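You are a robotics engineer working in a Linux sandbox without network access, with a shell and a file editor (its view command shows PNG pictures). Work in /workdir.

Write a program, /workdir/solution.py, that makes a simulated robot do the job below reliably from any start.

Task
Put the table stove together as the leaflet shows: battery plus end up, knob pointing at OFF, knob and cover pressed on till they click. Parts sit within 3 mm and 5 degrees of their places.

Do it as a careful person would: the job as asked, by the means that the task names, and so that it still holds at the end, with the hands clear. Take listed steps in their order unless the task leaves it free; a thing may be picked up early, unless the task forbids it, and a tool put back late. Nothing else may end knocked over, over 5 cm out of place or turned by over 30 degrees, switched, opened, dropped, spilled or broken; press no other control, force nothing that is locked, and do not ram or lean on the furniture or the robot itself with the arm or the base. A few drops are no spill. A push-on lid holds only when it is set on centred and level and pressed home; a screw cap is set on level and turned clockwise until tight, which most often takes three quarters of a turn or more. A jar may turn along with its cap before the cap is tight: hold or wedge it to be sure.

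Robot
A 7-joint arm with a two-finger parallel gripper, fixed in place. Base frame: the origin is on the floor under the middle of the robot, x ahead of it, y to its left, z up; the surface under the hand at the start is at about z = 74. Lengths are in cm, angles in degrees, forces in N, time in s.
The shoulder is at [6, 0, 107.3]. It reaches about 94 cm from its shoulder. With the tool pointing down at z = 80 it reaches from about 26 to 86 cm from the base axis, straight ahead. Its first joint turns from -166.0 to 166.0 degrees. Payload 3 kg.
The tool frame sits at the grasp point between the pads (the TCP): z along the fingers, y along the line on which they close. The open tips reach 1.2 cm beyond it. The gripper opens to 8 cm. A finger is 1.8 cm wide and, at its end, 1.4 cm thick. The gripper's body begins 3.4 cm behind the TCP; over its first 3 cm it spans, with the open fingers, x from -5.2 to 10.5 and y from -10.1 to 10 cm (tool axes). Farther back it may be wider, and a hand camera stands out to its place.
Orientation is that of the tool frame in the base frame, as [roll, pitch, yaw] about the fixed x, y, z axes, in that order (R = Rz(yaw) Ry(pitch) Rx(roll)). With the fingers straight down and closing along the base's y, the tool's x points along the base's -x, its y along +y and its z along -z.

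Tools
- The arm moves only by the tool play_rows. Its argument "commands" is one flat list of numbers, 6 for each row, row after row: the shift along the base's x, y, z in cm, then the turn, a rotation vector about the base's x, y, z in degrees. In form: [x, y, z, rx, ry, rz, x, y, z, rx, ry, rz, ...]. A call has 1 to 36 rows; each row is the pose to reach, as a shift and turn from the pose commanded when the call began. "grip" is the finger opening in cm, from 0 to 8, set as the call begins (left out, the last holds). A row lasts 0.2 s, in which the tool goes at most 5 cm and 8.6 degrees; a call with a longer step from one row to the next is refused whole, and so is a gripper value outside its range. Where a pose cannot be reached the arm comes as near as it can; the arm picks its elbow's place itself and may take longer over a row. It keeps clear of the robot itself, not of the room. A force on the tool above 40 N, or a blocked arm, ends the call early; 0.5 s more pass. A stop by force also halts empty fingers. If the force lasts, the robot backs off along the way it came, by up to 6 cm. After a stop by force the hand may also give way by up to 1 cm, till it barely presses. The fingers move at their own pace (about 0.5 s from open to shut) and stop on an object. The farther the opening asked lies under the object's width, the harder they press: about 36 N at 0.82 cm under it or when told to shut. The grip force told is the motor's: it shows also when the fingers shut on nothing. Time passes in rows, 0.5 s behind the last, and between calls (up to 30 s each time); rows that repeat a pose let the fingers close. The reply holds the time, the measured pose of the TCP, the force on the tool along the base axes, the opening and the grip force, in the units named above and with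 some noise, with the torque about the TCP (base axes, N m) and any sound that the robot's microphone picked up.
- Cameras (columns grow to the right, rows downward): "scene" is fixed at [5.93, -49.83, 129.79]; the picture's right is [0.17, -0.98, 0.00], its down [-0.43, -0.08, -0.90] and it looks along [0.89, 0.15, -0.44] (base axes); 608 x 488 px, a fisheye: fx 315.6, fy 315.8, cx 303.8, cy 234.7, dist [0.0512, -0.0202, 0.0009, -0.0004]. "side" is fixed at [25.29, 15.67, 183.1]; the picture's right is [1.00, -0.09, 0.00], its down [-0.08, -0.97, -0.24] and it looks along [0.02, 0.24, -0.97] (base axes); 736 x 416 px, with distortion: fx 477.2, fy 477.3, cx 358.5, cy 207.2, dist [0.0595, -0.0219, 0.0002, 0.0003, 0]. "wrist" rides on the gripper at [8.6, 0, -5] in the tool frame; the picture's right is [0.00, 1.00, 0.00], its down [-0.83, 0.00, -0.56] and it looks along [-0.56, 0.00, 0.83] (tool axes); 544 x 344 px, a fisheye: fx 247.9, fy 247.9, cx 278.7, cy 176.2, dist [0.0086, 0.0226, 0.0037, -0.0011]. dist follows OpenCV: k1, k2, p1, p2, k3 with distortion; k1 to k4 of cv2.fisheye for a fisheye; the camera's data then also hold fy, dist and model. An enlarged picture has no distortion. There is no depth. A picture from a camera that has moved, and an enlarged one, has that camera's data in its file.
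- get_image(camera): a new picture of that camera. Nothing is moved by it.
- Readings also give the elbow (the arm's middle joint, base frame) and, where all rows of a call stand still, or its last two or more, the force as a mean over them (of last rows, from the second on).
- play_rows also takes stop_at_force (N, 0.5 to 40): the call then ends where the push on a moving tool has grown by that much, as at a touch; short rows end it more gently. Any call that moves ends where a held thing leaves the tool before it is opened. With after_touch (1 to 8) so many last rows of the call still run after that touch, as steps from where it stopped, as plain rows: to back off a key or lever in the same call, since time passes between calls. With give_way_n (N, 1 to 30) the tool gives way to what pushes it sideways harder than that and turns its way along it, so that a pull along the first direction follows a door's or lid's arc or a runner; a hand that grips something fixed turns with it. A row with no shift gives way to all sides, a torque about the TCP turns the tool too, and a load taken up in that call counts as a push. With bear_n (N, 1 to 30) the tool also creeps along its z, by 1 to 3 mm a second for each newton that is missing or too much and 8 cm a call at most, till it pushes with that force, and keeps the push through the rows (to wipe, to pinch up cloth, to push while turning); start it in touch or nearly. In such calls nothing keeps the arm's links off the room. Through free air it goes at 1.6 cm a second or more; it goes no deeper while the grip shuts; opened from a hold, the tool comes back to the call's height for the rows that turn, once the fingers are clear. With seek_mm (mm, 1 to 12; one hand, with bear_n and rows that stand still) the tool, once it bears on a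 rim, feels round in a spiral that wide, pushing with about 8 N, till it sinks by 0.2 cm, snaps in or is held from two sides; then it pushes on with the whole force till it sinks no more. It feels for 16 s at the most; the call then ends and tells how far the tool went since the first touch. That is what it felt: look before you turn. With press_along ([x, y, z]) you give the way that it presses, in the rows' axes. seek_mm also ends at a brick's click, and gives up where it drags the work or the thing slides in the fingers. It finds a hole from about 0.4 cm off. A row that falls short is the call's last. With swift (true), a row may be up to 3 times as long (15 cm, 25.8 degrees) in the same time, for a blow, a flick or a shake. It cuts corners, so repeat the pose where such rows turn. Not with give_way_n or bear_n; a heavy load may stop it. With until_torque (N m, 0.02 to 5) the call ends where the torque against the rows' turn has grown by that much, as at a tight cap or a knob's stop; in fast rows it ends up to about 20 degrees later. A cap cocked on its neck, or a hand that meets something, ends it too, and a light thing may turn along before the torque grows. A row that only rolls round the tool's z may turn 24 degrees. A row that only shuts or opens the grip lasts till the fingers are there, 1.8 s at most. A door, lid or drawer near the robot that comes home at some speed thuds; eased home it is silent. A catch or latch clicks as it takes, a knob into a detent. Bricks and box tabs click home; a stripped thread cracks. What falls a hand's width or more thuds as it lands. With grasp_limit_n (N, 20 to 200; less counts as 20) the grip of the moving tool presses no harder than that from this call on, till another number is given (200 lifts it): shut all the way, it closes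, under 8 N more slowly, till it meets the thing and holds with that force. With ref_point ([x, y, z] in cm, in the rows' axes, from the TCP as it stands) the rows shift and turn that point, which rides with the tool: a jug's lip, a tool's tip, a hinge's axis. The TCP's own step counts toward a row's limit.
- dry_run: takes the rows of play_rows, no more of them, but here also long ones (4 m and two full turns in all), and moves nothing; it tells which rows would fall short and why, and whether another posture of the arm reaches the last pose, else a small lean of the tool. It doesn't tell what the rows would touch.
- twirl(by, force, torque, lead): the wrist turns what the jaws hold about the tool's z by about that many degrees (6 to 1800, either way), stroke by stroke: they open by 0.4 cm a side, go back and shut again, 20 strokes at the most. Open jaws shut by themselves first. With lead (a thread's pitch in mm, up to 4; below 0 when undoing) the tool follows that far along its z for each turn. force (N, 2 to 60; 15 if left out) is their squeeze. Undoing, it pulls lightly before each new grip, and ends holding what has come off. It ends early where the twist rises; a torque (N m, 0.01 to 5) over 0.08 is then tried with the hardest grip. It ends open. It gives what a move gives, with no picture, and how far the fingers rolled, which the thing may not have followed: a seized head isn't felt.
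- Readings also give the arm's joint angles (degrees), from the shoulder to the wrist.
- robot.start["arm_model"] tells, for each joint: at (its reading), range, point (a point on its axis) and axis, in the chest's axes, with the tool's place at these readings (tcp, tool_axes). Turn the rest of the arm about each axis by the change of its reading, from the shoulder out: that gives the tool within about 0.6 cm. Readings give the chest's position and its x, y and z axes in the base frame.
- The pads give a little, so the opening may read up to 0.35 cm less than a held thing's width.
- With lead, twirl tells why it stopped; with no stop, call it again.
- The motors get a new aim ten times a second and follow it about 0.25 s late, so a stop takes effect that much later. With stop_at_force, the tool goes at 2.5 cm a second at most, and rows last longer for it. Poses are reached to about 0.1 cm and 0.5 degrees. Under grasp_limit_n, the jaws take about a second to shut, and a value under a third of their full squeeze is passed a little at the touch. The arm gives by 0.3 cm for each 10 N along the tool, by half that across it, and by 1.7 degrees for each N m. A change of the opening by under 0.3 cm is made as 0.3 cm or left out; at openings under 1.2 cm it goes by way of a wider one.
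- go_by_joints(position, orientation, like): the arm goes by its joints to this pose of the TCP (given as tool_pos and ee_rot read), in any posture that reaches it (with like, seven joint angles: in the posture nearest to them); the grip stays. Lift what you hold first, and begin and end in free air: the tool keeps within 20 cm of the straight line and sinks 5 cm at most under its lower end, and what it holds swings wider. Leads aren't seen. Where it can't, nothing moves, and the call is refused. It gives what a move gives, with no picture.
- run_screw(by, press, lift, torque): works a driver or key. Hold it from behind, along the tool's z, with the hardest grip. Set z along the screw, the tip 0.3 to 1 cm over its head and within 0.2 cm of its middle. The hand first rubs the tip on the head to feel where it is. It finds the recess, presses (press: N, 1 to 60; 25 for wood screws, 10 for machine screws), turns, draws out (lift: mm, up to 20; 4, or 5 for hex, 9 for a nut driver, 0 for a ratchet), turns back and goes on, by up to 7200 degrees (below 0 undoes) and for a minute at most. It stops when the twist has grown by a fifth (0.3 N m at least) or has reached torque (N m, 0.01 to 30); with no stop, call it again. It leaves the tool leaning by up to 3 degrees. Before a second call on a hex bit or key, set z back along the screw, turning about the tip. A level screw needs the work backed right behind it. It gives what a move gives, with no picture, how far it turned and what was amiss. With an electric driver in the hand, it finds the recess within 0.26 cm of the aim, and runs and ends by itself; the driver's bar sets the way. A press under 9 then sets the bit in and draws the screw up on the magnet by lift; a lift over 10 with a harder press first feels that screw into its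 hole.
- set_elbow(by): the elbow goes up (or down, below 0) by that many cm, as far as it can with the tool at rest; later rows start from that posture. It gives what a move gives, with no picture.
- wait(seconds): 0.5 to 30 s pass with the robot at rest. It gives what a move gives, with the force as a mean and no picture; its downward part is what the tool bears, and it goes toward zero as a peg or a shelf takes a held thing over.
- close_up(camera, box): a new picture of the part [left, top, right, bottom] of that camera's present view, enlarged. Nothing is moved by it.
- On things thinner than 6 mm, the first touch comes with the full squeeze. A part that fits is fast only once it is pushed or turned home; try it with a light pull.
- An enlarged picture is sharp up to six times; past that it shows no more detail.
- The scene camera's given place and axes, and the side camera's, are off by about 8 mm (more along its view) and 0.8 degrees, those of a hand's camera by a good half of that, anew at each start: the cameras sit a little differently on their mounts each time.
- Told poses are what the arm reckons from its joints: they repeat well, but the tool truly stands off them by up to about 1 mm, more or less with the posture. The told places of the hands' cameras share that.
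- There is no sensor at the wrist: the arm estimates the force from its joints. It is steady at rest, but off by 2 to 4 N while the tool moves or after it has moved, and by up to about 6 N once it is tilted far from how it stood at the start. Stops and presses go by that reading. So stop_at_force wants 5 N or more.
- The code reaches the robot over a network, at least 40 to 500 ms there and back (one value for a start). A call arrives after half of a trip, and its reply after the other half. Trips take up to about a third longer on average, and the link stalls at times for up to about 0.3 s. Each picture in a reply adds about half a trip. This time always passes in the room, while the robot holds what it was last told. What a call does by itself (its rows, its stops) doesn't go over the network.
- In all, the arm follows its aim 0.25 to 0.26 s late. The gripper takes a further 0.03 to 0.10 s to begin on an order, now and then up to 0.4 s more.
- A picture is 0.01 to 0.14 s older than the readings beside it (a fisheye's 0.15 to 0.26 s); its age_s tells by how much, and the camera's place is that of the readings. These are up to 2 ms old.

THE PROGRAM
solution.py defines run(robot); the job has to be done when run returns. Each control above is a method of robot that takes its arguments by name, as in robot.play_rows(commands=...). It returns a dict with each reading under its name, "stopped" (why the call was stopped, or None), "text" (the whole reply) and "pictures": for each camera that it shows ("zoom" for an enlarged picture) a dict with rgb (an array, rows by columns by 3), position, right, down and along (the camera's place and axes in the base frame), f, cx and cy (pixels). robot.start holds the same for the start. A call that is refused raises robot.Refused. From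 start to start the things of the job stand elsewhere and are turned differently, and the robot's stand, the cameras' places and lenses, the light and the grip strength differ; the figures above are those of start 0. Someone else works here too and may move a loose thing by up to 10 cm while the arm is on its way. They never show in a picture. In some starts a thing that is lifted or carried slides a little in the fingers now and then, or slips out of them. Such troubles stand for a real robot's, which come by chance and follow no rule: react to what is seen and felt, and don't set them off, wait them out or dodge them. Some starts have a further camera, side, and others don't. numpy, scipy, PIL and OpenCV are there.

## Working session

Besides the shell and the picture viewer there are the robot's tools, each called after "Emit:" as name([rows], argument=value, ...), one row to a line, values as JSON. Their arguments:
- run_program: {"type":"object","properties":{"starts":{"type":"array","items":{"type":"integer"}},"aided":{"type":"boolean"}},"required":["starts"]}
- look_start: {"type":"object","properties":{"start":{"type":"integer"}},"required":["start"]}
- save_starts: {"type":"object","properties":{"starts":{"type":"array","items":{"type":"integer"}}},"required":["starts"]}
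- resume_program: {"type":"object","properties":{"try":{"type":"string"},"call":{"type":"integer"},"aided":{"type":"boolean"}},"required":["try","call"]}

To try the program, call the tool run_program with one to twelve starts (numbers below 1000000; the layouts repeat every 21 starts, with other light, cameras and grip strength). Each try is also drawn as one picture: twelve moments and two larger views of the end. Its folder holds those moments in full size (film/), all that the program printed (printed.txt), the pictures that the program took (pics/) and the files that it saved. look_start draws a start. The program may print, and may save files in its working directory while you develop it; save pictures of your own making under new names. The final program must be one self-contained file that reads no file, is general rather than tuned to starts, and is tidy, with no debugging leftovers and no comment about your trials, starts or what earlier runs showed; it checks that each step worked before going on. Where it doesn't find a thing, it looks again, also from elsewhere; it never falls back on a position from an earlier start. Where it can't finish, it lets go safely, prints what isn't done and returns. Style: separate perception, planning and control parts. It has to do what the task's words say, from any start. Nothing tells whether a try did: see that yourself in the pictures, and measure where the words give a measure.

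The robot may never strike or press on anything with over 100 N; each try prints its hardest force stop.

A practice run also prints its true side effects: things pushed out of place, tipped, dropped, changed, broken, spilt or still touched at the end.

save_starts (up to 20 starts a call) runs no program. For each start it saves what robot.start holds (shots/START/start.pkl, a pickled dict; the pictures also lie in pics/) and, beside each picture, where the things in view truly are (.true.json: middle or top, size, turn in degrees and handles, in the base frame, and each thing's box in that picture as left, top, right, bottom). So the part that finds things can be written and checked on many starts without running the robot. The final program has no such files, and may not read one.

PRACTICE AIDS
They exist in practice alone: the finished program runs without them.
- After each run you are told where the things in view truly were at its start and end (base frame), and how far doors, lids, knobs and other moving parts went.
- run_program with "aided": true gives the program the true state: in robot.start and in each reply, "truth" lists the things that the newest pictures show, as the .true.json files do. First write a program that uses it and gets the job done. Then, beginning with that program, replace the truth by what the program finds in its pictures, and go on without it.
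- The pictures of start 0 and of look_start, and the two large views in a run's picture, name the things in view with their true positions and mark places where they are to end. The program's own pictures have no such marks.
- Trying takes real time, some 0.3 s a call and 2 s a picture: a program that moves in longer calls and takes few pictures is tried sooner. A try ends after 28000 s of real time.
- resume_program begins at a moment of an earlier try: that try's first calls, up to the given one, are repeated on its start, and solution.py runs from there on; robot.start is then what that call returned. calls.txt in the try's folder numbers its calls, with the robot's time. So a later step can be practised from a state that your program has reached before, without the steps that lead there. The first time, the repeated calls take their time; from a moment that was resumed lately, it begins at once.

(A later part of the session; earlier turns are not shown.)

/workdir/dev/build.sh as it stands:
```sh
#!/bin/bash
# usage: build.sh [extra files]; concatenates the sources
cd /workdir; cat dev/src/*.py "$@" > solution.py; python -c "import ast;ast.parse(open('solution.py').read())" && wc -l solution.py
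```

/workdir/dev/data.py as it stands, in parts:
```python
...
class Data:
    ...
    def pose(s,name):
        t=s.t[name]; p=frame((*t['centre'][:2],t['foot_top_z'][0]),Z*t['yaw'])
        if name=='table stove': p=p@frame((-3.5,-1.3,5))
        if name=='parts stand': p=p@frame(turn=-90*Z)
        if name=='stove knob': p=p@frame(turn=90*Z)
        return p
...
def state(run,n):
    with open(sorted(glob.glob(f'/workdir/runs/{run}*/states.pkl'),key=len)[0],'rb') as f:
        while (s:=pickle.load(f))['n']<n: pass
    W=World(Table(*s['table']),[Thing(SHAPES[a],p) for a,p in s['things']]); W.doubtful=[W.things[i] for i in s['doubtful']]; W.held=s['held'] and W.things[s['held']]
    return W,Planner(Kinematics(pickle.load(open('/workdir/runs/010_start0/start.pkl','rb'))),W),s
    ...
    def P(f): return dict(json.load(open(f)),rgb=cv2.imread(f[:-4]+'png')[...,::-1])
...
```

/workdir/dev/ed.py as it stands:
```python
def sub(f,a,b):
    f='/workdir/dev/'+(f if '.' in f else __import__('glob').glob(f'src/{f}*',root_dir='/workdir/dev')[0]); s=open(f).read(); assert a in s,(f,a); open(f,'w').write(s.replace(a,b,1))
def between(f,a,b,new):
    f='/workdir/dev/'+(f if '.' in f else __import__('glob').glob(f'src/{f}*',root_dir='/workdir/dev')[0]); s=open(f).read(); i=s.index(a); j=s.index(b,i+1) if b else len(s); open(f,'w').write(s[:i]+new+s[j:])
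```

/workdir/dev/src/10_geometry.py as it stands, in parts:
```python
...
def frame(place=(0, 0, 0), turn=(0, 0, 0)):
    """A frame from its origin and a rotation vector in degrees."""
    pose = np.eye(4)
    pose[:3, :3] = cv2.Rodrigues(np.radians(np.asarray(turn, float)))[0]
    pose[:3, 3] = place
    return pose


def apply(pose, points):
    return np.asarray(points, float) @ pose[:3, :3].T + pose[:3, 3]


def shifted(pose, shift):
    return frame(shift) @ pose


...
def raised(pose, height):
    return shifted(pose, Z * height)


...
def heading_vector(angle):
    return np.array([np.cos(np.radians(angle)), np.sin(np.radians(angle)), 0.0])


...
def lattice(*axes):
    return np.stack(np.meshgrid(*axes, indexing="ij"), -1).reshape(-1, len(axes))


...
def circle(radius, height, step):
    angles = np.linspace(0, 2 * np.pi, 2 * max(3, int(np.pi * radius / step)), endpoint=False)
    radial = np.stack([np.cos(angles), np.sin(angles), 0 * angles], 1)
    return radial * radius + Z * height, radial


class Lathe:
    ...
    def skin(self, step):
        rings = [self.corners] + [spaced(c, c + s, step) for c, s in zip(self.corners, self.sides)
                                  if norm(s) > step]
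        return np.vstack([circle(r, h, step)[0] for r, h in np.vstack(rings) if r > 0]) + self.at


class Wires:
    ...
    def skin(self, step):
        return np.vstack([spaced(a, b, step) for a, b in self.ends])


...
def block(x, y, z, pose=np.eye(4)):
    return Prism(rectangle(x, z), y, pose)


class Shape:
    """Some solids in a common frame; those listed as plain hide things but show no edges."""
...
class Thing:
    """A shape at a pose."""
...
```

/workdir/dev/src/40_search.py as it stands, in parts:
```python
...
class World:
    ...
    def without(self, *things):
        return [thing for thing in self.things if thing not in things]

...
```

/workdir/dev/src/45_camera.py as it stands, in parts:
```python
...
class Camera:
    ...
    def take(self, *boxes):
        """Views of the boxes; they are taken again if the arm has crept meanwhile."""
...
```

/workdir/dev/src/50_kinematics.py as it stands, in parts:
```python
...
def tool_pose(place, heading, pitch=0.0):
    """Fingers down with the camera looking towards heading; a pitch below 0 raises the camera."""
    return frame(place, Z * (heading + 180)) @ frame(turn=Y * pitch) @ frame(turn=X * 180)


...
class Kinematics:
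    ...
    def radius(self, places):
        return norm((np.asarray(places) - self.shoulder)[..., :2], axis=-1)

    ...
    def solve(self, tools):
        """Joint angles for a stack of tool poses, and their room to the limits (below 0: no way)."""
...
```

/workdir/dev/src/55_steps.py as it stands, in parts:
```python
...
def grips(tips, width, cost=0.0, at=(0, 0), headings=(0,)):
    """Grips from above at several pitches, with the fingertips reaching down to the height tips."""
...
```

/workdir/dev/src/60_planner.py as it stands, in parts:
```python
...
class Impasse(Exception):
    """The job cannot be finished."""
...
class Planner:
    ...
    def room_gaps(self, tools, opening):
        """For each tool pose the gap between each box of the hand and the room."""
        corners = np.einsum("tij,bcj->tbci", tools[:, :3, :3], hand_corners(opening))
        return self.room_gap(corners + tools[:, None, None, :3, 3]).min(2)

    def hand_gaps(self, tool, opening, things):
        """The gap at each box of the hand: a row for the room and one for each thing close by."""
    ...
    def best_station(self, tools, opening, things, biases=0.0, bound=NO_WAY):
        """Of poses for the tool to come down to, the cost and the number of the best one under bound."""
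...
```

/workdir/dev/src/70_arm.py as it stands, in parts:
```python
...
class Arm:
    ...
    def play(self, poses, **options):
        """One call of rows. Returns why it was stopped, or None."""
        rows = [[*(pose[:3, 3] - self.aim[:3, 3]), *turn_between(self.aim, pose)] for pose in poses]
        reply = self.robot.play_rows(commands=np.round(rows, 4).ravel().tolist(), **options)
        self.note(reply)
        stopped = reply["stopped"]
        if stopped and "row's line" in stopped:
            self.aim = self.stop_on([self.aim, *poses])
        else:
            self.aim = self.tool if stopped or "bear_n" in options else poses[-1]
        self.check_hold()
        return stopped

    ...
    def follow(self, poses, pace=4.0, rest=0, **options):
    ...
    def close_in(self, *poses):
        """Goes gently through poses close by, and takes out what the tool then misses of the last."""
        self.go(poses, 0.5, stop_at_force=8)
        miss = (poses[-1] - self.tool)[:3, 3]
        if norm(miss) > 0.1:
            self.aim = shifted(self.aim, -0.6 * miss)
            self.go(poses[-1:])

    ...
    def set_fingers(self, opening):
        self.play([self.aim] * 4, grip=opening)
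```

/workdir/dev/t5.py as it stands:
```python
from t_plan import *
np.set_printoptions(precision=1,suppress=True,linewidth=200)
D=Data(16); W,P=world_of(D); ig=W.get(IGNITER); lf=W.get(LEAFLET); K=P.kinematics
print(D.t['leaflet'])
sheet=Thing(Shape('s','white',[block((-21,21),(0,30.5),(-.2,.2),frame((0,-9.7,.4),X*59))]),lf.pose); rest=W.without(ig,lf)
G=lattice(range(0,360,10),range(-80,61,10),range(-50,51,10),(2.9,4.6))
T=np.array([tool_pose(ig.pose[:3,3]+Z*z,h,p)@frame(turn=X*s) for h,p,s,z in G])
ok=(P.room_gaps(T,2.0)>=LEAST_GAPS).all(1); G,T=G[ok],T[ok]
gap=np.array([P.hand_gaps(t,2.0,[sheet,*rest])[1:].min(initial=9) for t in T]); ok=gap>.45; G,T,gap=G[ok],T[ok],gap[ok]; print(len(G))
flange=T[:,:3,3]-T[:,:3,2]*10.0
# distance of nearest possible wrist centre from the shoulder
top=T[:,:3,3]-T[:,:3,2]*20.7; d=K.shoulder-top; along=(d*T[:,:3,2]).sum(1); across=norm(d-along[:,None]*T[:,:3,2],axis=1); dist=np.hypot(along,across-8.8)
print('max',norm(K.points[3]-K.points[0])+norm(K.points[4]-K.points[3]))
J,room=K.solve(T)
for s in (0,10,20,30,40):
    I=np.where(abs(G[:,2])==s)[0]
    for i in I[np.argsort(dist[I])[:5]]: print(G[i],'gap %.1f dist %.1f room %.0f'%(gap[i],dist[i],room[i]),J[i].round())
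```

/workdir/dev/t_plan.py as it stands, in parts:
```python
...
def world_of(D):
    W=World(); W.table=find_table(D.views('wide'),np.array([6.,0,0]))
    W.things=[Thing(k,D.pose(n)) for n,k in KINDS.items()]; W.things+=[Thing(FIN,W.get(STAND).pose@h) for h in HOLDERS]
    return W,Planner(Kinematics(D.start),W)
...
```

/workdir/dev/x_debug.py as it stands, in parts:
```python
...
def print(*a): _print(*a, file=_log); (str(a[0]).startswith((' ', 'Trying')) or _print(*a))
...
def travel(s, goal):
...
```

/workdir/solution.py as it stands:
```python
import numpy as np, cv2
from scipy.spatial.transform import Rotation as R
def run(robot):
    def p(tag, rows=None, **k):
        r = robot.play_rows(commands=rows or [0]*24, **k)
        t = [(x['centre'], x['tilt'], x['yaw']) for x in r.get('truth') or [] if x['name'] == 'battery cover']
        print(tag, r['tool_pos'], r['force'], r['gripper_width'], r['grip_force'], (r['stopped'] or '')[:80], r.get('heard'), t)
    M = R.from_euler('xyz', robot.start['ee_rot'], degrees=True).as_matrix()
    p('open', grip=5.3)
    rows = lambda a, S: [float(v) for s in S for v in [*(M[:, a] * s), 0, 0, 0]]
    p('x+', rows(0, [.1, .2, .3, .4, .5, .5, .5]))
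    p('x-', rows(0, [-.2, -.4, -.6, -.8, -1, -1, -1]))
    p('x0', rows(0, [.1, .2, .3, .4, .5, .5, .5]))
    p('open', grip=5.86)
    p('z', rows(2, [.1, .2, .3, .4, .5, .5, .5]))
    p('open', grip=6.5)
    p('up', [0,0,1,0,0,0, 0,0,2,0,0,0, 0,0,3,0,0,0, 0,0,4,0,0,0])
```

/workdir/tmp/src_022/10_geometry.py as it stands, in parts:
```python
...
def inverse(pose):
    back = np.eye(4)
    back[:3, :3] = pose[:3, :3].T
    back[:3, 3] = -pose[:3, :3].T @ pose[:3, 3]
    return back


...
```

View /workdir/runs/040_start58/film.png

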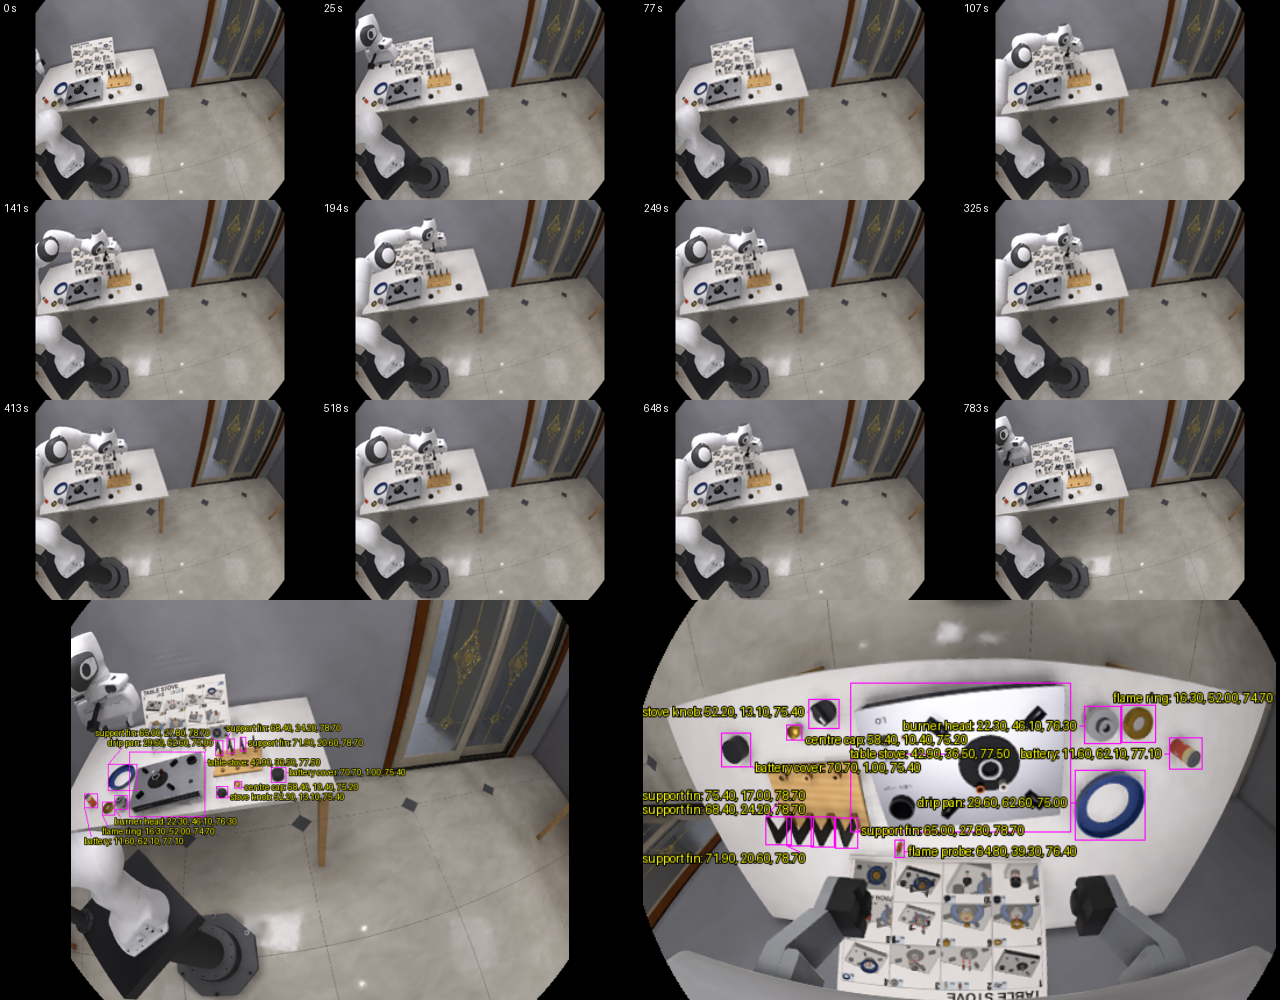

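```bash
cd /workdir/dev; cat t_plan.py | head -20; timeout 500 python t5.py 2>&1 | tail -32; python - <<'E'
from data import *
D=Data(16); print(D.run,D.t['igniter'],D.t['parts stand']); l=D.pose('leaflet'); print(apply(inverse(l),np.array(D.t['igniter']['centre'])),apply(inverse(l),np.array([6,0,107.3]))); print(D.start['arm_model']['range'])
E
```

```text
from data import *
def world_of(D):
    W=World(); W.table=find_table(D.views('wide'),np.array([6.,0,0]))
    W.things=[Thing(k,D.pose(n)) for n,k in KINDS.items()]; W.things+=[Thing(FIN,W.get(STAND).pose@h) for h in HOLDERS]
    return W,Planner(Kinematics(D.start),W)
def pitch(T): return np.degrees(np.arctan2(-T[2,0],-T[2,2]))
if __name__=='__main__':
  for i in map(int,sys.argv[1:]):
    D=Data(i); W,P=world_of(D); used=[]; o=f'{i:2d}'; t0=time.time(); at=tool_pose(P.kinematics.place(P.kinematics.azimuth(W.get(STOVE).middle),36,112),0)
    for st in STEPS:
        part=next(t for t in W.things if t.shape is st.shape and t not in used); used.append(part)
        try:
            g,part.pose,op=P.grasp(part,st); T=part.pose@g.approach; w1=P.route(at,raised(T,HOVER),op); L=P.landing(part,g,st); W.held=part; part.pose=raised(part.pose,1.8)
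            w=P.route(raised(T,1.8),raised(L.pose@g.tool,st.depth+1.8),g.width); (len(sys.argv)==2 and print(st.shape.name,(w[:,2,3]-T[2,3]).round().astype(int))); at=raised(L.pose@g.tool,8)
            if g.cost>.9 or op-g.width<1.3 or L.short>(.7 if st.shape is BATTERY else 0) or not L.step or w[-1][2,3]>98 or w1[-1][2,3]>96: o+=f' {st.shape.name.split()[-1]}(c{g.cost:.1f} p{pitch(T):.0f}/{norm(turn_between(g.tool,g.approach)):.0f} play{(op-g.width)/2:.1f} s{L.short} {"" if L.step else "PARK"} h{w1[-1][2,3]:.0f}/{w[-1][2,3]:.0f})'
        except Setback as e: o+=f' !!{st.shape.name}: {e}'
        part.pose=W.get(STOVE).pose@st.seat; W.held=None
    print(o,f'{time.time()-t0:.0f}s',flush=True)
{'name': 'leaflet', 'centre': [69.4, 55.3, 87.3], 'size': [42.0, 19.3, 26.5], 'yaw': -47.0, 'tilt': 0, 'foot_top_z': [74.0, 100.5]}
746
max 71.93540911347304
[270.  -70.    0.    4.6] gap 0.5 dist 76.9 room -1 [15. 99.  4. 13. 65. 66. 78.]
[280.  -50.    0.    2.9] gap 0.5 dist 79.1 room -1 [16. 99.  3.  6. 34. 82. 98.]
[280.  -60.    0.    4.6] gap 1.0 dist 79.2 room -1 [14. 99.  3.  9. 43. 83. 88.]
[280.  -60.    0.    2.9] gap 1.0 dist 79.5 room -1 [14. 99.  4. 18. 42. 77. 85.]
[280.  -70.    0.    4.6] gap 1.4 dist 79.8 room -1 [13. 99.  5. 15. 52. 81. 80.]
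[280.  -70.  -10.    4.6] gap 0.5 dist 76.7 room -1 [15. 98.  5. 14. 66. 65. 74.]
[260.  -60.   10.    4.6] gap 0.5 dist 76.9 room -1 [14. 76.  4. 36. 54. 61. 85.]
[260.  -70.   10.    4.6] gap 0.5 dist 77.0 room -1 [15. 99.  4. 11. 66. 68. 83.]
[110.   40.   10.    4.6] gap 0.6 dist 77.5 room -1 [  18.   69.    3.   40.   42.   48. -113.]
[290.  -60.  -10.    4.6] gap 1.0 dist 78.8 room -1 [14. 99.  3.  6. 45. 84. 85.]
[120.   40.   20.    4.6] gap 0.8 dist 76.6 room -1 [  18.   69.    3.   36.   46.   50. -121.]
[250.  -70.   20.    4.6] gap 0.5 dist 77.3 room -1 [15. 99.  4.  8. 67. 70. 87.]
[250.  -60.   20.    4.6] gap 0.6 dist 77.3 room -1 [13. 79.  5. 36. 53. 64. 90.]
[130.   30.   20.    4.6] gap 0.9 dist 77.5 room -1 [  19.   69.    2.   43.   37.   46. -128.]
[130.   30.   20.    2.9] gap 1.3 dist 77.8 room -1 [  19.   69.    2.   43.   38.   44. -130.]
[140.   30.   30.    4.6] gap 1.0 dist 76.8 room -1 [  18.   69.    3.   36.   42.   49. -137.]
[160.   10.   30.    2.9] gap 0.7 dist 76.9 room -1 [  20.   69.    2.   37.   32.   45. -156.]
[150.   20.   30.    4.6] gap 0.8 dist 77.0 room -1 [  19.   69.    2.   37.   35.   49. -145.]
[240.  -70.   30.    4.6] gap 0.5 dist 77.5 room -1 [14. 99.  4.  6. 69. 71. 89.]
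[240.  -60.   30.    4.6] gap 0.8 dist 77.6 room -1 [ 15.  99.   4.  10.  56.  72. 100.]
[170.   10.   40.    4.6] gap 1.0 dist 77.0 room -1 [  18.   69.    3.   36.   41.   50. -171.]
[350.  -10.  -40.    4.6] gap 0.5 dist 77.0 room -1 [18. 69.  3. 36. 41. 50.  9.]
[230.  -70.   40.    4.6] gap 0.6 dist 77.6 room -1 [14. 99.  4.  6. 71. 72. 91.]
[  0.  -10.  -40.    4.6] gap 0.7 dist 79.0 room -1 [17. 94.  4. 21. 25. 76. 18.]
[180.   10.   40.    4.6] gap 0.7 dist 79.0 room -1 [  17.   94.    4.   21.   26.   75. -162.]
012_start37 {'name': 'igniter', 'centre': [86.4, 37.8, 76.2], 'size': [1.2, 1.2, 4.5], 'yaw': -18.0, 'tilt': 0, 'foot_top_z': [74.0, 78.5]} {'name': 'parts stand', 'centre': [68.2, 20.5, 75.2], 'size': [20.0, 15.0, 2.4], 'yaw': -46.0, 'tilt': 0, 'foot_top_z': [74.0, 76.4]}
[24.393  0.498  2.2  ] [ -2.795 -84.082  33.3  ]
[[-164.0, 164.0], [-99.0, 99.0], [-164.0, 164.0], [6.0, 174.0], [-164.0, 164.0], [-33.0, 179.0], [-209.0, 119.0]]
```

```bash
cd /workdir/runs/040_start58; python - <<'E'
import cv2,numpy as np,glob
F=sorted(glob.glob('ov/042_*'))[:2]+sorted(glob.glob('ov/065_*'))[:1]
I=[cv2.resize(cv2.imread(f),(480,480)) for f in F]
cv2.imwrite('/workdir/tmp/m.jpg',np.hstack(I))
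E
cd /workdir/dev; cat > t21.py <<'E'
from t_plan import *
np.set_printoptions(precision=1,suppress=True,linewidth=200)
D=Data(16); W,P=world_of(D); ig=W.get(IGNITER); lf=W.get(LEAFLET); K=P.kinematics; pan=W.get(PAN)
rest=W.without(pan)
G=[(a,s,p,sl) for a in range(-100,41,10) for s in range(-150,30,10) for p in range(-40,31,10) for sl in (0,1)]
T=[];PP=[]
for a,s,p,sl in G:
    pose=frame(ig.pose[:3,3]+lf.pose[:3,:3]@heading_vector(a)*3.6,Z*(s-47)); g=grips(.8,.3,0,(7.29,0),((90,-90)[sl],))[(p+40)//10]; T.append(pose@g.tool); PP.append(pose)
T=np.array(T); G=np.array(G); PP=np.array(PP)
top=T[:,:3,3]-T[:,:3,2]*20.7; d=K.shoulder-top; along=(d*T[:,:3,2]).sum(1); across=norm(d-along[:,None]*T[:,:3,2],axis=1); dist=np.hypot(along,across-8.8)
ok=dist<71.6; G,T,dist,PP=G[ok],T[ok],dist[ok],PP[ok]
gap=np.array([P.hand_gaps(t,.3,[lf])[1:].min(initial=9)+1 for t in T]); g2=np.array([P.hand_gaps(t,.3,W.without(pan,lf)).min() for t in T]); J,room=K.solve(T)
for i in np.argsort(-gap)[:25]: print(G[i],'gap %.1f %.1f dist %.1f room %.0f'%(gap[i],g2[i],dist[i],room[i]),J[i].round(),'pan edge %.1f'%(apply(inverse(lf.pose),PP[i][:3,3])[0]-7.45))
E
python t21.py
```

```text
[ -70 -100   10    1] gap 1.8 0.0 dist 71.5 room 19 [  21.   77.    0.   39.   10.   66. -107.] pan edge 18.2
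[ -60 -110   20    1] gap 1.4 0.0 dist 71.5 room 18 [  19.   78.    1.   38.   21.   67. -103.] pan edge 18.7
[-70 -90   0   0] gap 1.4 0.0 dist 71.2 room 23 [22. 75.  0. 43. -0. 62. 69.] pan edge 18.2
[-70 -90   0   1] gap 1.4 0.0 dist 71.2 room 24 [  22.   75.    0.   44.   -0.   62. -111.] pan edge 18.2
[ -60 -100    0    1] gap 1.3 0.0 dist 71.3 room 22 [  23.   75.    0.   42.   -0.   62. -100.] pan edge 18.7
[ -80 -100   10    1] gap 1.3 0.0 dist 71.1 room 24 [  21.   74.    0.   44.   11.   64. -107.] pan edge 17.6
[ -80 -100  -10    0] gap 1.3 0.0 dist 71.1 room 24 [21. 75.  0. 44. 11. 64. 73.] pan edge 17.6
[ -70 -100  -10    0] gap 1.3 0.0 dist 71.5 room 19 [21. 77.  0. 39. 10. 67. 73.] pan edge 18.2
[ -70 -110   10    1] gap 1.1 0.0 dist 70.8 room 26 [ 22.  73.   0.  47.  11.  61. -97.] pan edge 18.2
[ -60 -110   10    1] gap 1.0 0.0 dist 71.2 room 23 [ 21.  75.   0.  43.  11.  63. -97.] pan edge 18.7
[ -70 -110   20    1] gap 1.0 0.0 dist 71.1 room 24 [  19.   75.    1.   44.   22.   64. -103.] pan edge 18.2
[ -70 -110  -20    0] gap 0.9 0.0 dist 71.1 room 24 [19. 75.  1. 44. 22. 64. 77.] pan edge 18.2
[ -70 -110  -30    0] gap 0.9 0.0 dist 71.6 room 17 [17. 79.  1. 37. 31. 70. 72.] pan edge 18.2
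[ -70 -110   30    1] gap 0.9 0.0 dist 71.6 room 17 [  17.   79.    1.   37.   31.   70. -108.] pan edge 18.2
[ -70 -100    0    1] gap 0.9 0.0 dist 70.8 room 26 [  23.   73.    0.   47.   -0.   60. -100.] pan edge 18.2
[-80 -90   0   1] gap 0.8 0.0 dist 70.8 room 26 [  22.   73.    0.   47.   -0.   60. -111.] pan edge 17.6
[-80 -90   0   0] gap 0.8 0.0 dist 70.8 room 26 [22. 73.  0. 47. -0. 60. 69.] pan edge 17.6
[ -60 -110  -20    0] gap 0.8 0.0 dist 71.5 room 18 [19. 78.  1. 38. 21. 67. 77.] pan edge 18.7
[ -90 -100   10    1] gap 0.7 0.0 dist 70.9 room 26 [  21.   73.    0.   47.   11.   63. -107.] pan edge 16.9
[ -90 -100  -10    0] gap 0.7 0.0 dist 70.9 room 26 [21. 73.  0. 46. 11. 63. 74.] pan edge 16.9
[ -80 -110   10    1] gap 0.6 0.0 dist 70.4 room 28 [ 22.  71.   0.  50.  11.  59. -97.] pan edge 17.6
[ -40 -120   20    1] gap 0.5 0.0 dist 71.5 room 18 [ 20.  78.   1.  38.  22.  63. -93.] pan edge 19.7
[ -40 -120   30    1] gap 0.5 0.0 dist 71.5 room 18 [  18.   79.    1.   38.   33.   64. -100.] pan edge 19.7
[ -80 -110  -20    0] gap 0.5 0.0 dist 70.7 room 26 [20. 73.  1. 48. 22. 62. 76.] pan edge 17.6
[ -80 -110   20    1] gap 0.5 0.0 dist 70.7 room 26 [  20.   73.    1.   48.   22.   62. -104.] pan edge 17.6
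```

View /workdir/tmp/m.jpg

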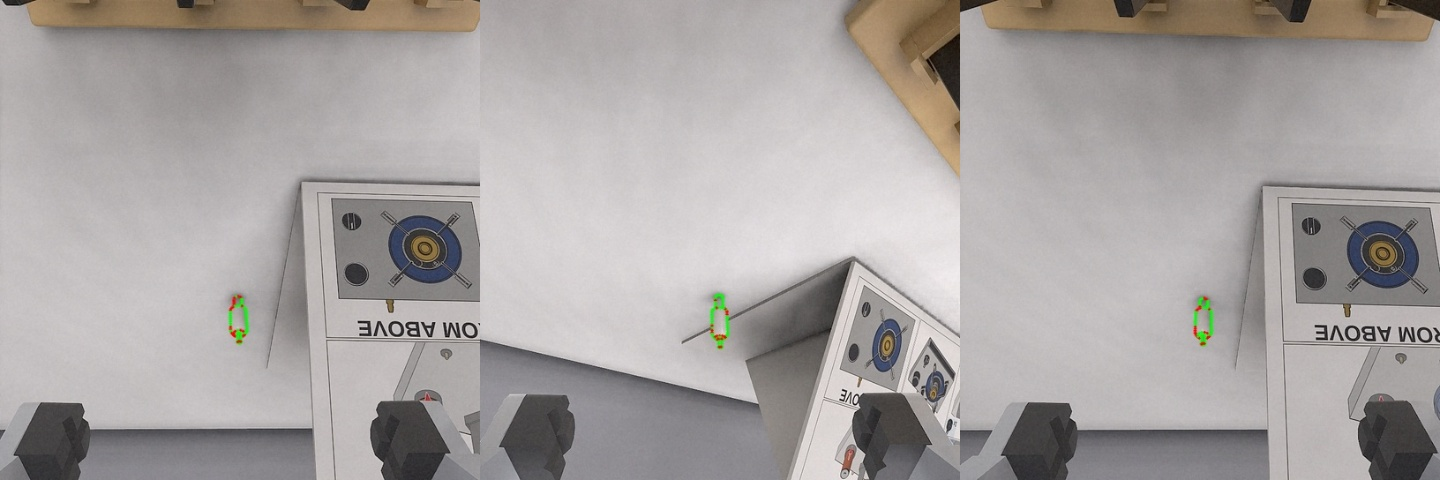

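```bash
cd /workdir/dev; cat > t22.py <<'E'
from t_plan import *
np.set_printoptions(precision=1,suppress=True,linewidth=200)
D=Data(16); W,P=world_of(D); ig=W.get(IGNITER); lf=W.get(LEAFLET); K=P.kinematics
print('leaflet corners to wall',W.table.half[0]-apply(inverse(W.table.pose)@lf.pose,lattice((-21,21),(9.65,),(0,)))[:,0])
for t in W.things: print(t.shape.name,apply(inverse(lf.pose),t.middle),end='; ')
print()
rest=W.without(ig,lf)
G=lattice(range(-90,91,10),range(-70,-10,5),range(-40,41,10),(2.9,3.6,4.6))
T=np.array([tool_pose(ig.pose[:3,3]+Z*z,h+25,p)@frame(turn=X*s) for h,p,s,z in G])
top=T[:,:3,3]-T[:,:3,2]*20.7; d=K.shoulder-top; along=(d*T[:,:3,2]).sum(1); across=norm(d-along[:,None]*T[:,:3,2],axis=1); dist=np.hypot(along,across-8.8)
ok=(P.room_gaps(T,2.0)>=LEAST_GAPS).all(1)&(dist<72.6); G,T,dist=G[ok],T[ok],dist[ok]; print(len(G),[dist[G[:,3]==z].min() for z in (2.9,3.6,4.6)])
for dx,dy,a in ((0,0,0),(-4.5,0,0),(-4,2,8),(-7,0,0),(-10,0,0),(-13,0,0)):
    sheet=Thing(Shape('s','white',[block((-21,21),(0,30.5),(-.2,.2),frame((0,-9.7,.4),X*59))]),lf.pose@frame((dx,dy,0),Z*a))
    gap=np.array([P.hand_gaps(t,2.0,[sheet,*rest])[1:].min(initial=9) for t in T]); I=np.where(gap>.45)[0]
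    print((dx,dy,a),len(I),[(G[i].tolist(),round(dist[i],1)) for i in I[np.argsort(dist[I])[:3]]])
E
python t22.py | sed 's/np.float64//g'
```

```text
leaflet corners to wall [10.8 12. ]
igniter [24.4  0.5  2.2]; flame probe [  8.6 -14.3   2.4]; burner head [-25.4 -40.7   2.3]; drip pan [-32.5 -24.1   1. ]; flame ring [-33.8 -41.1   0.7]; centre cap [ 25.3 -38.7   1.2]; battery [-44.4 -37.6   3.1]; battery cover [ 40.6 -36.1   1.5]; knob [ 19.1 -41.4   1.4]; parts stand [ 24.6 -24.6   1.2]; stove [ -4.3 -32.2   3.9]; leaflet [-0.  -0.  13.2]; support fin [ 17.1 -22.    4.7]; support fin [ 22.1 -21.9   4.7]; support fin [ 27.1 -21.9   4.7]; support fin [ 32.1 -21.8   4.7]; Traceback (most recent call last):
  File "/workdir/dev/t22.py", line 11, in <module>
    ok=(P.room_gaps(T,2.0)>=LEAST_GAPS).all(1)&(dist<72.6); G,T,dist=G[ok],T[ok],dist[ok]; print(len(G),[dist[G[:,3]==z].min() for z in (2.9,3.6,4.6)])
                                                                                                         ~~~~~~~~~~~~~~~~~~~^^
    return umr_minimum(a, axis, None, out, keepdims, initial, where)
ValueError: zero-size array to reduction operation minimum which has no identity
```

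```bash
cd /workdir/dev; sed -i 's/==z\].min()/==z].min(initial=99)/' t22.py; python t22.py | sed 's/np.float64//g' | tail -7
```

```text
1 [(99.0), (99.0), (72.58753271897879)]
(0, 0, 0) 0 []
(-4.5, 0, 0) 0 []
(-4, 2, 8) 0 []
(-7, 0, 0) 0 []
(-10, 0, 0) 1 [([-90.0, -15.0, -30.0, 4.6], (72.6))]
(-13, 0, 0) 1 [([-90.0, -15.0, -30.0, 4.6], (72.6))]
```

```bash
cd /workdir/dev; sed -i 's/range(-90,91,10),range(-70,-10,5)/range(0,360,10),range(-70,55,5)/' t22.py; python t22.py | sed 's/np.float64//g' | tail -7
```

```text
1578 [(71.4002807389365), (71.17580163744347), (70.86330603383601)]
(0, 0, 0) 0 []
(-4.5, 0, 0) 32 [([100.0, -10.0, 40.0, 4.6], (71.2)), ([110.0, -10.0, 40.0, 4.6], (71.2)), ([100.0, -5.0, 40.0, 4.6], (71.2))]
(-4, 2, 8) 235 [([180.0, -60.0, 20.0, 4.6], (70.9)), ([190.0, -60.0, 10.0, 4.6], (70.9)), ([200.0, -60.0, 0.0, 4.6], (70.9))]
(-7, 0, 0) 135 [([80.0, 10.0, 40.0, 4.6], (71.2)), ([100.0, -10.0, 40.0, 4.6], (71.2)), ([190.0, -60.0, 20.0, 4.6], (71.2))]
(-10, 0, 0) 696 [([220.0, -50.0, -20.0, 4.6], (70.9)), ([180.0, -60.0, 20.0, 4.6], (70.9)), ([210.0, -55.0, -10.0, 4.6], (70.9))]
(-13, 0, 0) 1127 [([220.0, -50.0, -20.0, 4.6], (70.9)), ([180.0, -60.0, 20.0, 4.6], (70.9)), ([210.0, -55.0, -10.0, 4.6], (70.9))]
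```

```bash
cd /workdir; cat > dev/x_opt.py <<'E'
_RESUME = ('040_start58', 30, 0)
def _c(j, step, part):
    lf = j.world.get(LEAFLET); a = j.arm; a.set_fingers(0)
    T = lf.pose @ tool_pose((19, -12, 1.9), 90, 20)
    print('gaps', j.planner.hand_gaps(T, 0, j.world.things).min(1))
    j.scout.travel(raised(T, 8) @ frame(-Z * 4)); a.close_in(T @ frame(-Z * 8), T)
    print(a.follow([shifted(T, lf.pose[:3, 1] * 5)], 0.3, 2, stop_at_force=10), a.force, (inverse(lf.pose) @ a.tool)[:3, 3])
    a.follow([T, T @ frame(-Z * 10)], 1, 2)
    raise Impasse('test')
Job.complete = _c
E
dev/build.sh dev/x_debug.py dev/x_opt.py
```

```text
2559 solution.py
```

Emit:
resume_program(try="040_start58", call=30, aided=true)

```text
start 58: the program crashed; ended at 43 s after 1 calls; force stops 0; side effects: none; picture: runs/043_start58/film.png
truly, at the start (base frame, cm): table stove middle [42.9, 36.5, 77.5], turned -39.0 degrees; igniter middle [86.4, 37.8, 76.2], turned -18.0 degrees; flame probe middle [64.8, 39.3, 76.4], turned 17.0 degrees; burner head middle [22.3, 46.1, 76.3], turned -45.0 degrees; flame ring middle [16.3, 52.0, 74.7], turned 85.0 degrees; centre cap middle [58.4, 10.4, 75.2], turned -132.0 degrees; drip pan middle [29.6, 62.6, 75.0], turned -47.0 degrees; support fin middle [65.0, 27.8, 78.7], turned 44.0 degrees; support fin middle [68.4, 24.2, 78.7], turned 44.0 degrees; support fin middle [71.9, 20.6, 78.7], turned 44.0 degrees; support fin middle [75.4, 17.0, 78.7], turned 44.0 degrees; battery middle [11.6, 62.1, 77.1], turned -165.0 degrees; battery cover middle [70.7, 1.0, 75.4], turned -71.0 degrees; stove knob middle [52.2, 13.1, 75.4], turned -14.0 degrees
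truly, at the end (base frame, cm): table stove middle [42.9, 36.5, 77.5], turned -39.0 degrees; igniter middle [86.4, 37.8, 76.2], turned -18.0 degrees; flame probe middle [64.8, 39.3, 76.4], turned 17.0 degrees; burner head middle [22.3, 46.1, 76.3], turned -45.0 degrees; flame ring middle [16.3, 52.0, 74.7], turned 85.0 degrees; centre cap middle [58.4, 10.4, 75.2], turned -132.0 degrees; drip pan middle [29.6, 62.6, 75.0], turned -47.0 degrees; support fin middle [65.0, 27.8, 78.7], turned 44.0 degrees; support fin middle [68.4, 24.2, 78.7], turned 44.0 degrees; support fin middle [71.9, 20.6, 78.7], turned 44.0 degrees; support fin middle [75.4, 17.0, 78.7], turned 44.0 degrees; battery middle [11.6, 62.1, 77.1], turned -165.0 degrees; battery cover middle [70.7, 1.0, 75.4], turned -71.0 degrees; stove knob middle [52.2, 13.1, 75.4], turned -14.0 degrees
Traceback (most recent call last):
  File "solution.py", line 2549, in run
    t = _time.time(); _run(_R[0]); _verdict(); print(f'real {_time.time() - t:.0f}s cpu {_time.process_time():.0f}s')
                      ~~~~^^^^^^^
  File "solution.py", line 2433, in run
    job.assemble()
    ~~~~~~~~~~~~^^
  File "solution.py", line 2524, in assemble
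    while (s := _pickle.load(f))['n'] != _RESUME[1]: pass
                ~~~~~~~~~~~~^^^
EOFError: Ran out of input
```

```bash
cd /workdir/dev; python - <<'E'
from data import *
np.set_printoptions(precision=1,suppress=True,linewidth=200)
W,P,s=state('040_start58',30); print(s['n'],[t.shape.name for t in W.doubtful]); lf=W.get(LEAFLET)
G=lattice(range(0,360,15),range(-50,31,10)); T=np.array([lf.pose@tool_pose((19,-11.6,1.9),h,p) for h,p in G])
c,i=P.best_station(T,0,W.things); print(c,i is not None and G[i])
G=lattice(range(0,360,15),range(-50,31,10)); T=np.array([lf.pose@tool_pose((19,-12.6,1.9),h,p) for h,p in G])
c,i=P.best_station(T,0,W.things); print(c,i is not None and G[i])
E
sed -n 28,34p ../runs/040_start58/calls.txt
```

```text
34 ['igniter']
1000.0 False
1000.0 False
28 37.9 s close_up
29 39.5 s wait
30 42.3 s play_rows
31 42.7 s close_up
32 43.2 s close_up
33 43.8 s close_up
34 45.3 s wait
```

```bash
cd /workdir; cat > dev/x_opt.py <<'E'
_RESUME = ('040_start58', 34, 0)
def _c(j, step, part):
    lf = j.world.get(LEAFLET); a = j.arm
    T = lf.pose @ tool_pose((18, -10.5, 6.5), 90, 0)
    print('gaps', j.planner.hand_gaps(T, 0, j.world.things).min(1))
    j.scout.travel(raised(T, 8)); a.set_fingers(0); a.close_in(raised(T, 8), T)
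    print(a.follow([shifted(T, lf.pose[:3, 1] * 7.5)], 0.3, 2, stop_at_force=9), a.force, (inverse(lf.pose) @ a.tool)[:3, 3])
    j.scout.camera.take(j.scout.camera.whole); print([t for t in _R[0].truth if t['name'] == 'leaflet'])
    a.follow([T, raised(T, 10)], 1, 2)
    j.scout.camera.take(j.scout.camera.whole); print([t for t in _R[0].truth if t['name'] == 'leaflet'])
    raise Impasse('test')
Job.complete = _c
E
dev/build.sh dev/x_debug.py dev/x_opt.py
```

```text
2561 solution.py
```

Emit:
resume_program(try="040_start58", call=34, aided=true)

```text
start 58: the program crashed; ended at 86 s after 16 calls; force stops 0; side effects: none; picture: runs/044_start58/film.png
truly, at the start (base frame, cm): table stove middle [42.9, 36.5, 77.5], turned -39.0 degrees; igniter middle [86.4, 37.8, 76.2], turned -18.0 degrees; flame probe middle [64.8, 39.3, 76.4], turned 17.0 degrees; burner head middle [22.3, 46.1, 76.3], turned -45.0 degrees; flame ring middle [16.3, 52.0, 74.7], turned 85.0 degrees; centre cap middle [58.4, 10.4, 75.2], turned -132.0 degrees; drip pan middle [29.6, 62.6, 75.0], turned -47.0 degrees; support fin middle [65.0, 27.8, 78.7], turned 44.0 degrees; support fin middle [68.4, 24.2, 78.7], turned 44.0 degrees; support fin middle [71.9, 20.6, 78.7], turned 44.0 degrees; support fin middle [75.4, 17.0, 78.7], turned 44.0 degrees; battery middle [11.6, 62.1, 77.1], turned -165.0 degrees; battery cover middle [70.7, 1.0, 75.4], turned -71.0 degrees; stove knob middle [52.2, 13.1, 75.4], turned -14.0 degrees
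truly, at the end (base frame, cm): table stove middle [42.9, 36.5, 77.5], turned -39.0 degrees; igniter middle [86.4, 37.8, 76.2], turned -18.0 degrees; flame probe middle [64.8, 39.3, 76.4], turned 17.0 degrees; burner head middle [22.3, 46.1, 76.3], turned -45.0 degrees; flame ring middle [16.3, 52.0, 74.7], turned 85.0 degrees; centre cap middle [58.4, 10.4, 75.2], turned -132.0 degrees; drip pan middle [29.6, 62.6, 75.0], turned -47.0 degrees; support fin middle [65.0, 27.8, 78.7], turned 44.0 degrees; support fin middle [68.4, 24.2, 78.7], turned 44.0 degrees; support fin middle [71.9, 20.6, 78.7], turned 44.0 degrees; support fin middle [75.4, 17.0, 78.7], turned 44.0 degrees; battery middle [11.6, 62.1, 77.1], turned -165.0 degrees; battery cover middle [70.7, 1.0, 75.4], turned -71.0 degrees; stove knob middle [52.2, 13.1, 75.4], turned -14.0 degrees
gaps [5.3  9.21 2.7  2.97 6.55 6.79 0.87 5.45]
None [ 0.3 -1.2  1.3] [17.92 -6.91  6.51]
[{'name': 'leaflet', 'centre': [70.6, 56.3, 87.3], 'size': [42.0, 19.3, 26.5], 'yaw': -44.0, 'tilt': 0, 'foot_top_z': [74.0, 100.5]}]
[{'name': 'leaflet', 'centre': [70.6, 56.3, 87.3], 'size': [42.0, 19.3, 26.5], 'yaw': -44.0, 'tilt': 0, 'foot_top_z': [74.0, 100.5]}]
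Not finished: test. Not fitted: igniter, flame probe, burner head, drip pan, flame ring, centre cap, support fin, support fin, support fin, support fin, battery, battery cover, knob.
Traceback (most recent call last):
  File "solution.py", line 2549, in run
    t = _time.time(); _run(_R[0]); _verdict(); print(f'real {_time.time() - t:.0f}s cpu {_time.process_time():.0f}s')
                                   ~~~~~~~~^^
  File "solution.py", line 2537, in _verdict
    st = j.world.get(STOVE); j.scout.mind_posture(); j.scout.stand_at(j.planner.kinematics.azimuth(st.middle), 40); j.scout.camera.take(j.scout.camera.whole)
                                                     ~~~~~~~~~~~~~~~~^^^^^^^^^^^^^^^^^^^^^^^^^^^^^^^^^^^^^^^^^^^^^
  File "solution.py", line 1917, in stand_at
    self.arm.go(self.planner.crossing(self.arm.aim, goal, TABLE + 31, bow))
    ~~~~~~~~~~~^^^^^^^^^^^^^^^^^^^^^^^^^^^^^^^^^^^^^^^^^^^^^^^^^^^^^^^^^^^^
  File "solution.py", line 1813, in go
    raise Setback(f"the arm did not get through ({stopped or 'it fell short'})")
<run_path>.Setback: the arm did not get through (it fell short)
```

```bash
cd /workdir/dev; cut -c1-260 ../runs/044_start58/trace.txt | grep '^ >' 
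```

```text
 > 35 t=51 n=22  [41.75 35.52 88.48] F [-1.5 -0.8 -0.4] w 8.0 0.2 
 > 36 t=55 n=17  [74.55 35.13 88.48] F [-0.7 -1.2  0.4] w 8.0 0.1 
 > 37 t=58 n=4 {'grip': 0} [74.55 35.13 88.49] F [-0.7 -1.2  0.6] w 0.0 20.5 
 > 38 t=63 n=21 {'stop_at_force': 8} [74.53 35.18 80.46] F [-0.6 -1.6  0.7] w 0.0 20.6 
 > 39 t=66 n=22 {'stop_at_force': 9} [77.06 37.68 80.49] F [ 0.5 -1.3  1.1] w 0.0 20.3 {'out of reach, approached as far as the arm can': 'row 14 (row 14: the arm is stretched; short by 0.5 cm and 0.0 degrees)'}
 > 40 t=68 n=6 {'stop_at_force': 9} [77.13 37.7  80.51] F [ 0.3 -1.2  1.3] w 0.0 20.2 {'out of reach, approached as far as the arm can': 'row 2 (row 2: the arm is stretched; short by 0.5 cm and 0.0 degrees)'}
 > 45 t=77 n=21  [71.64 32.56 90.55] F [-0.7 -1.2  0.3] w 0.0 21.2 
 > 48 t=80 n=5  [71.67 32.56 98.05] F [-1.7 -0.2 -1. ] w 0.0 20.5 
 > 49 t=86 n=22  [ 31.52  25.5  112.02] F [ 0.2 -0.3 -0.4] w 0.0 20.4 
```

```bash
cd /workdir/dev; : > x_opt.py; python - <<'E'
from ed import *
sub('70','''        stopped = reply["stopped"]
''','''        stopped = reply["stopped"] or next((key for key in reply if key.startswith("out of reach")), None)
''')
E
grep -l "out of reach" ../runs/0[234]*/trace.txt | tr '\n' ' '; cat > t23.py <<'E'
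from t_plan import *
im=np.full((640,1300,3),255,np.uint8); L=[]
col={IGNITER:(0,0,255),PROBE:(0,128,255),HEAD:(128,128,128),PAN:(255,0,0),RING:(0,200,200),CAP:(0,160,0),BATTERY:(200,0,200),COVER:(0,0,0),KNOB:(200,200,0)}
for i in range(21):
    D=Data(i); W,P=world_of(D); B=inverse(W.table.pose); px=lambda p:tuple((np.array([650,320])+apply(B,p)[[1,0]]*(-8,-8)).astype(int).tolist()); L.append((W.table.pose,W.table.half,[(t.shape.name,t.pose) for t in W.things]))
    for t in W.things:
        if t.shape in col: cv2.circle(im,px(t.middle),5,col[t.shape],-1)
        if t.shape is LEAFLET: cv2.polylines(im,[np.array([px(apply(t.pose,c)) for c in [(-21,-9.7,0),(21,-9.7,0),(21,9.7,0),(-21,9.7,0)]])],True,(220,220,220))
    r=sorted((P.kinematics.radius(t.middle),t.shape.name.split()[-1]) for t in W.things if t.shape in TIPS)[-1]
    g=min((KDTree(W.get(LEAFLET).skin(.5)[:,:2]).query(t.skin(.5)[:,:2])[0].min(),t.shape.name.split()[-1]) for t in W.things if t.shape in col)
    print(f'{i}: r {r[0]:.0f} {r[1]} gap {g[0]:.1f} {g[1]};',end=' ')
pickle.dump(L,open('/workdir/tmp/layouts.pkl','wb')); cv2.imwrite('/workdir/tmp/m.jpg',im)
E
python t23.py
```

```text
../runs/021_start2/trace.txt ../runs/021_start3/trace.txt ../runs/022_start3/trace.txt ../runs/022_start5/trace.txt ../runs/023_start9/trace.txt ../runs/024_start15/trace.txt ../runs/024_start18/trace.txt ../runs/030_start15/trace.txt ../runs/031_start12/trace.txt ../runs/031_start13/trace.txt ../runs/031_start2/trace.txt ../runs/034_start42/trace.txt ../runs/034_start45/trace.txt ../runs/034_start47/trace.txt ../runs/034_start60/trace.txt ../runs/034_start61/trace.txt ../runs/034_start62/trace.txt ../runs/035_start44/trace.txt ../runs/035_start48/trace.txt ../runs/035_start49/trace.txt ../runs/035_start50/trace.txt ../runs/035_start51/trace.txt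 ../runs/036_start51/trace.txt ../runs/037_start52/trace.txt ../runs/037_start54/trace.txt ../runs/037_start55/trace.txt ../runs/037_start59/trace.txt ../runs/038_start52/trace.txt ../runs/040_start51/trace.txt ../runs/040_start52/trace.txt ../runs/040_start59/trace.txt ../runs/040_start63/trace.txt ../runs/044_start58/trace.txt 0: r 84 battery gap 5.6 probe; 1: r 86 ring gap 8.9 igniter; 2: r 76 battery gap 5.0 probe; 3: r 71 cap gap 3.8 cap; 4: r 66 cap gap 5.2 pan; 5: r 85 probe gap 9.8 probe; 6: r 76 battery gap 3.4 cap; 7: r 65 cap gap 6.1 pan; 8: r 67 head gap 6.4 battery; 9: r 79 pan gap 11.2 probe; 10: r 72 pan gap 13.1 pan; 11: r 76 head gap 11.9 pan; 12: r 75 ring gap 9.0 pan; 13: r 76 probe gap 4.8 probe; 14: r 81 head gap 7.1 pan; 15: r 75 head gap 16.4 pan; 16: r 89 igniter gap 2.9 igniter; 17: r 73 battery gap 4.6 battery; 18: r 79 pan gap 3.1 igniter; 19: r 89 battery gap 8.1 igniter; 20: r 80 ring gap 9.6 pan; 
```

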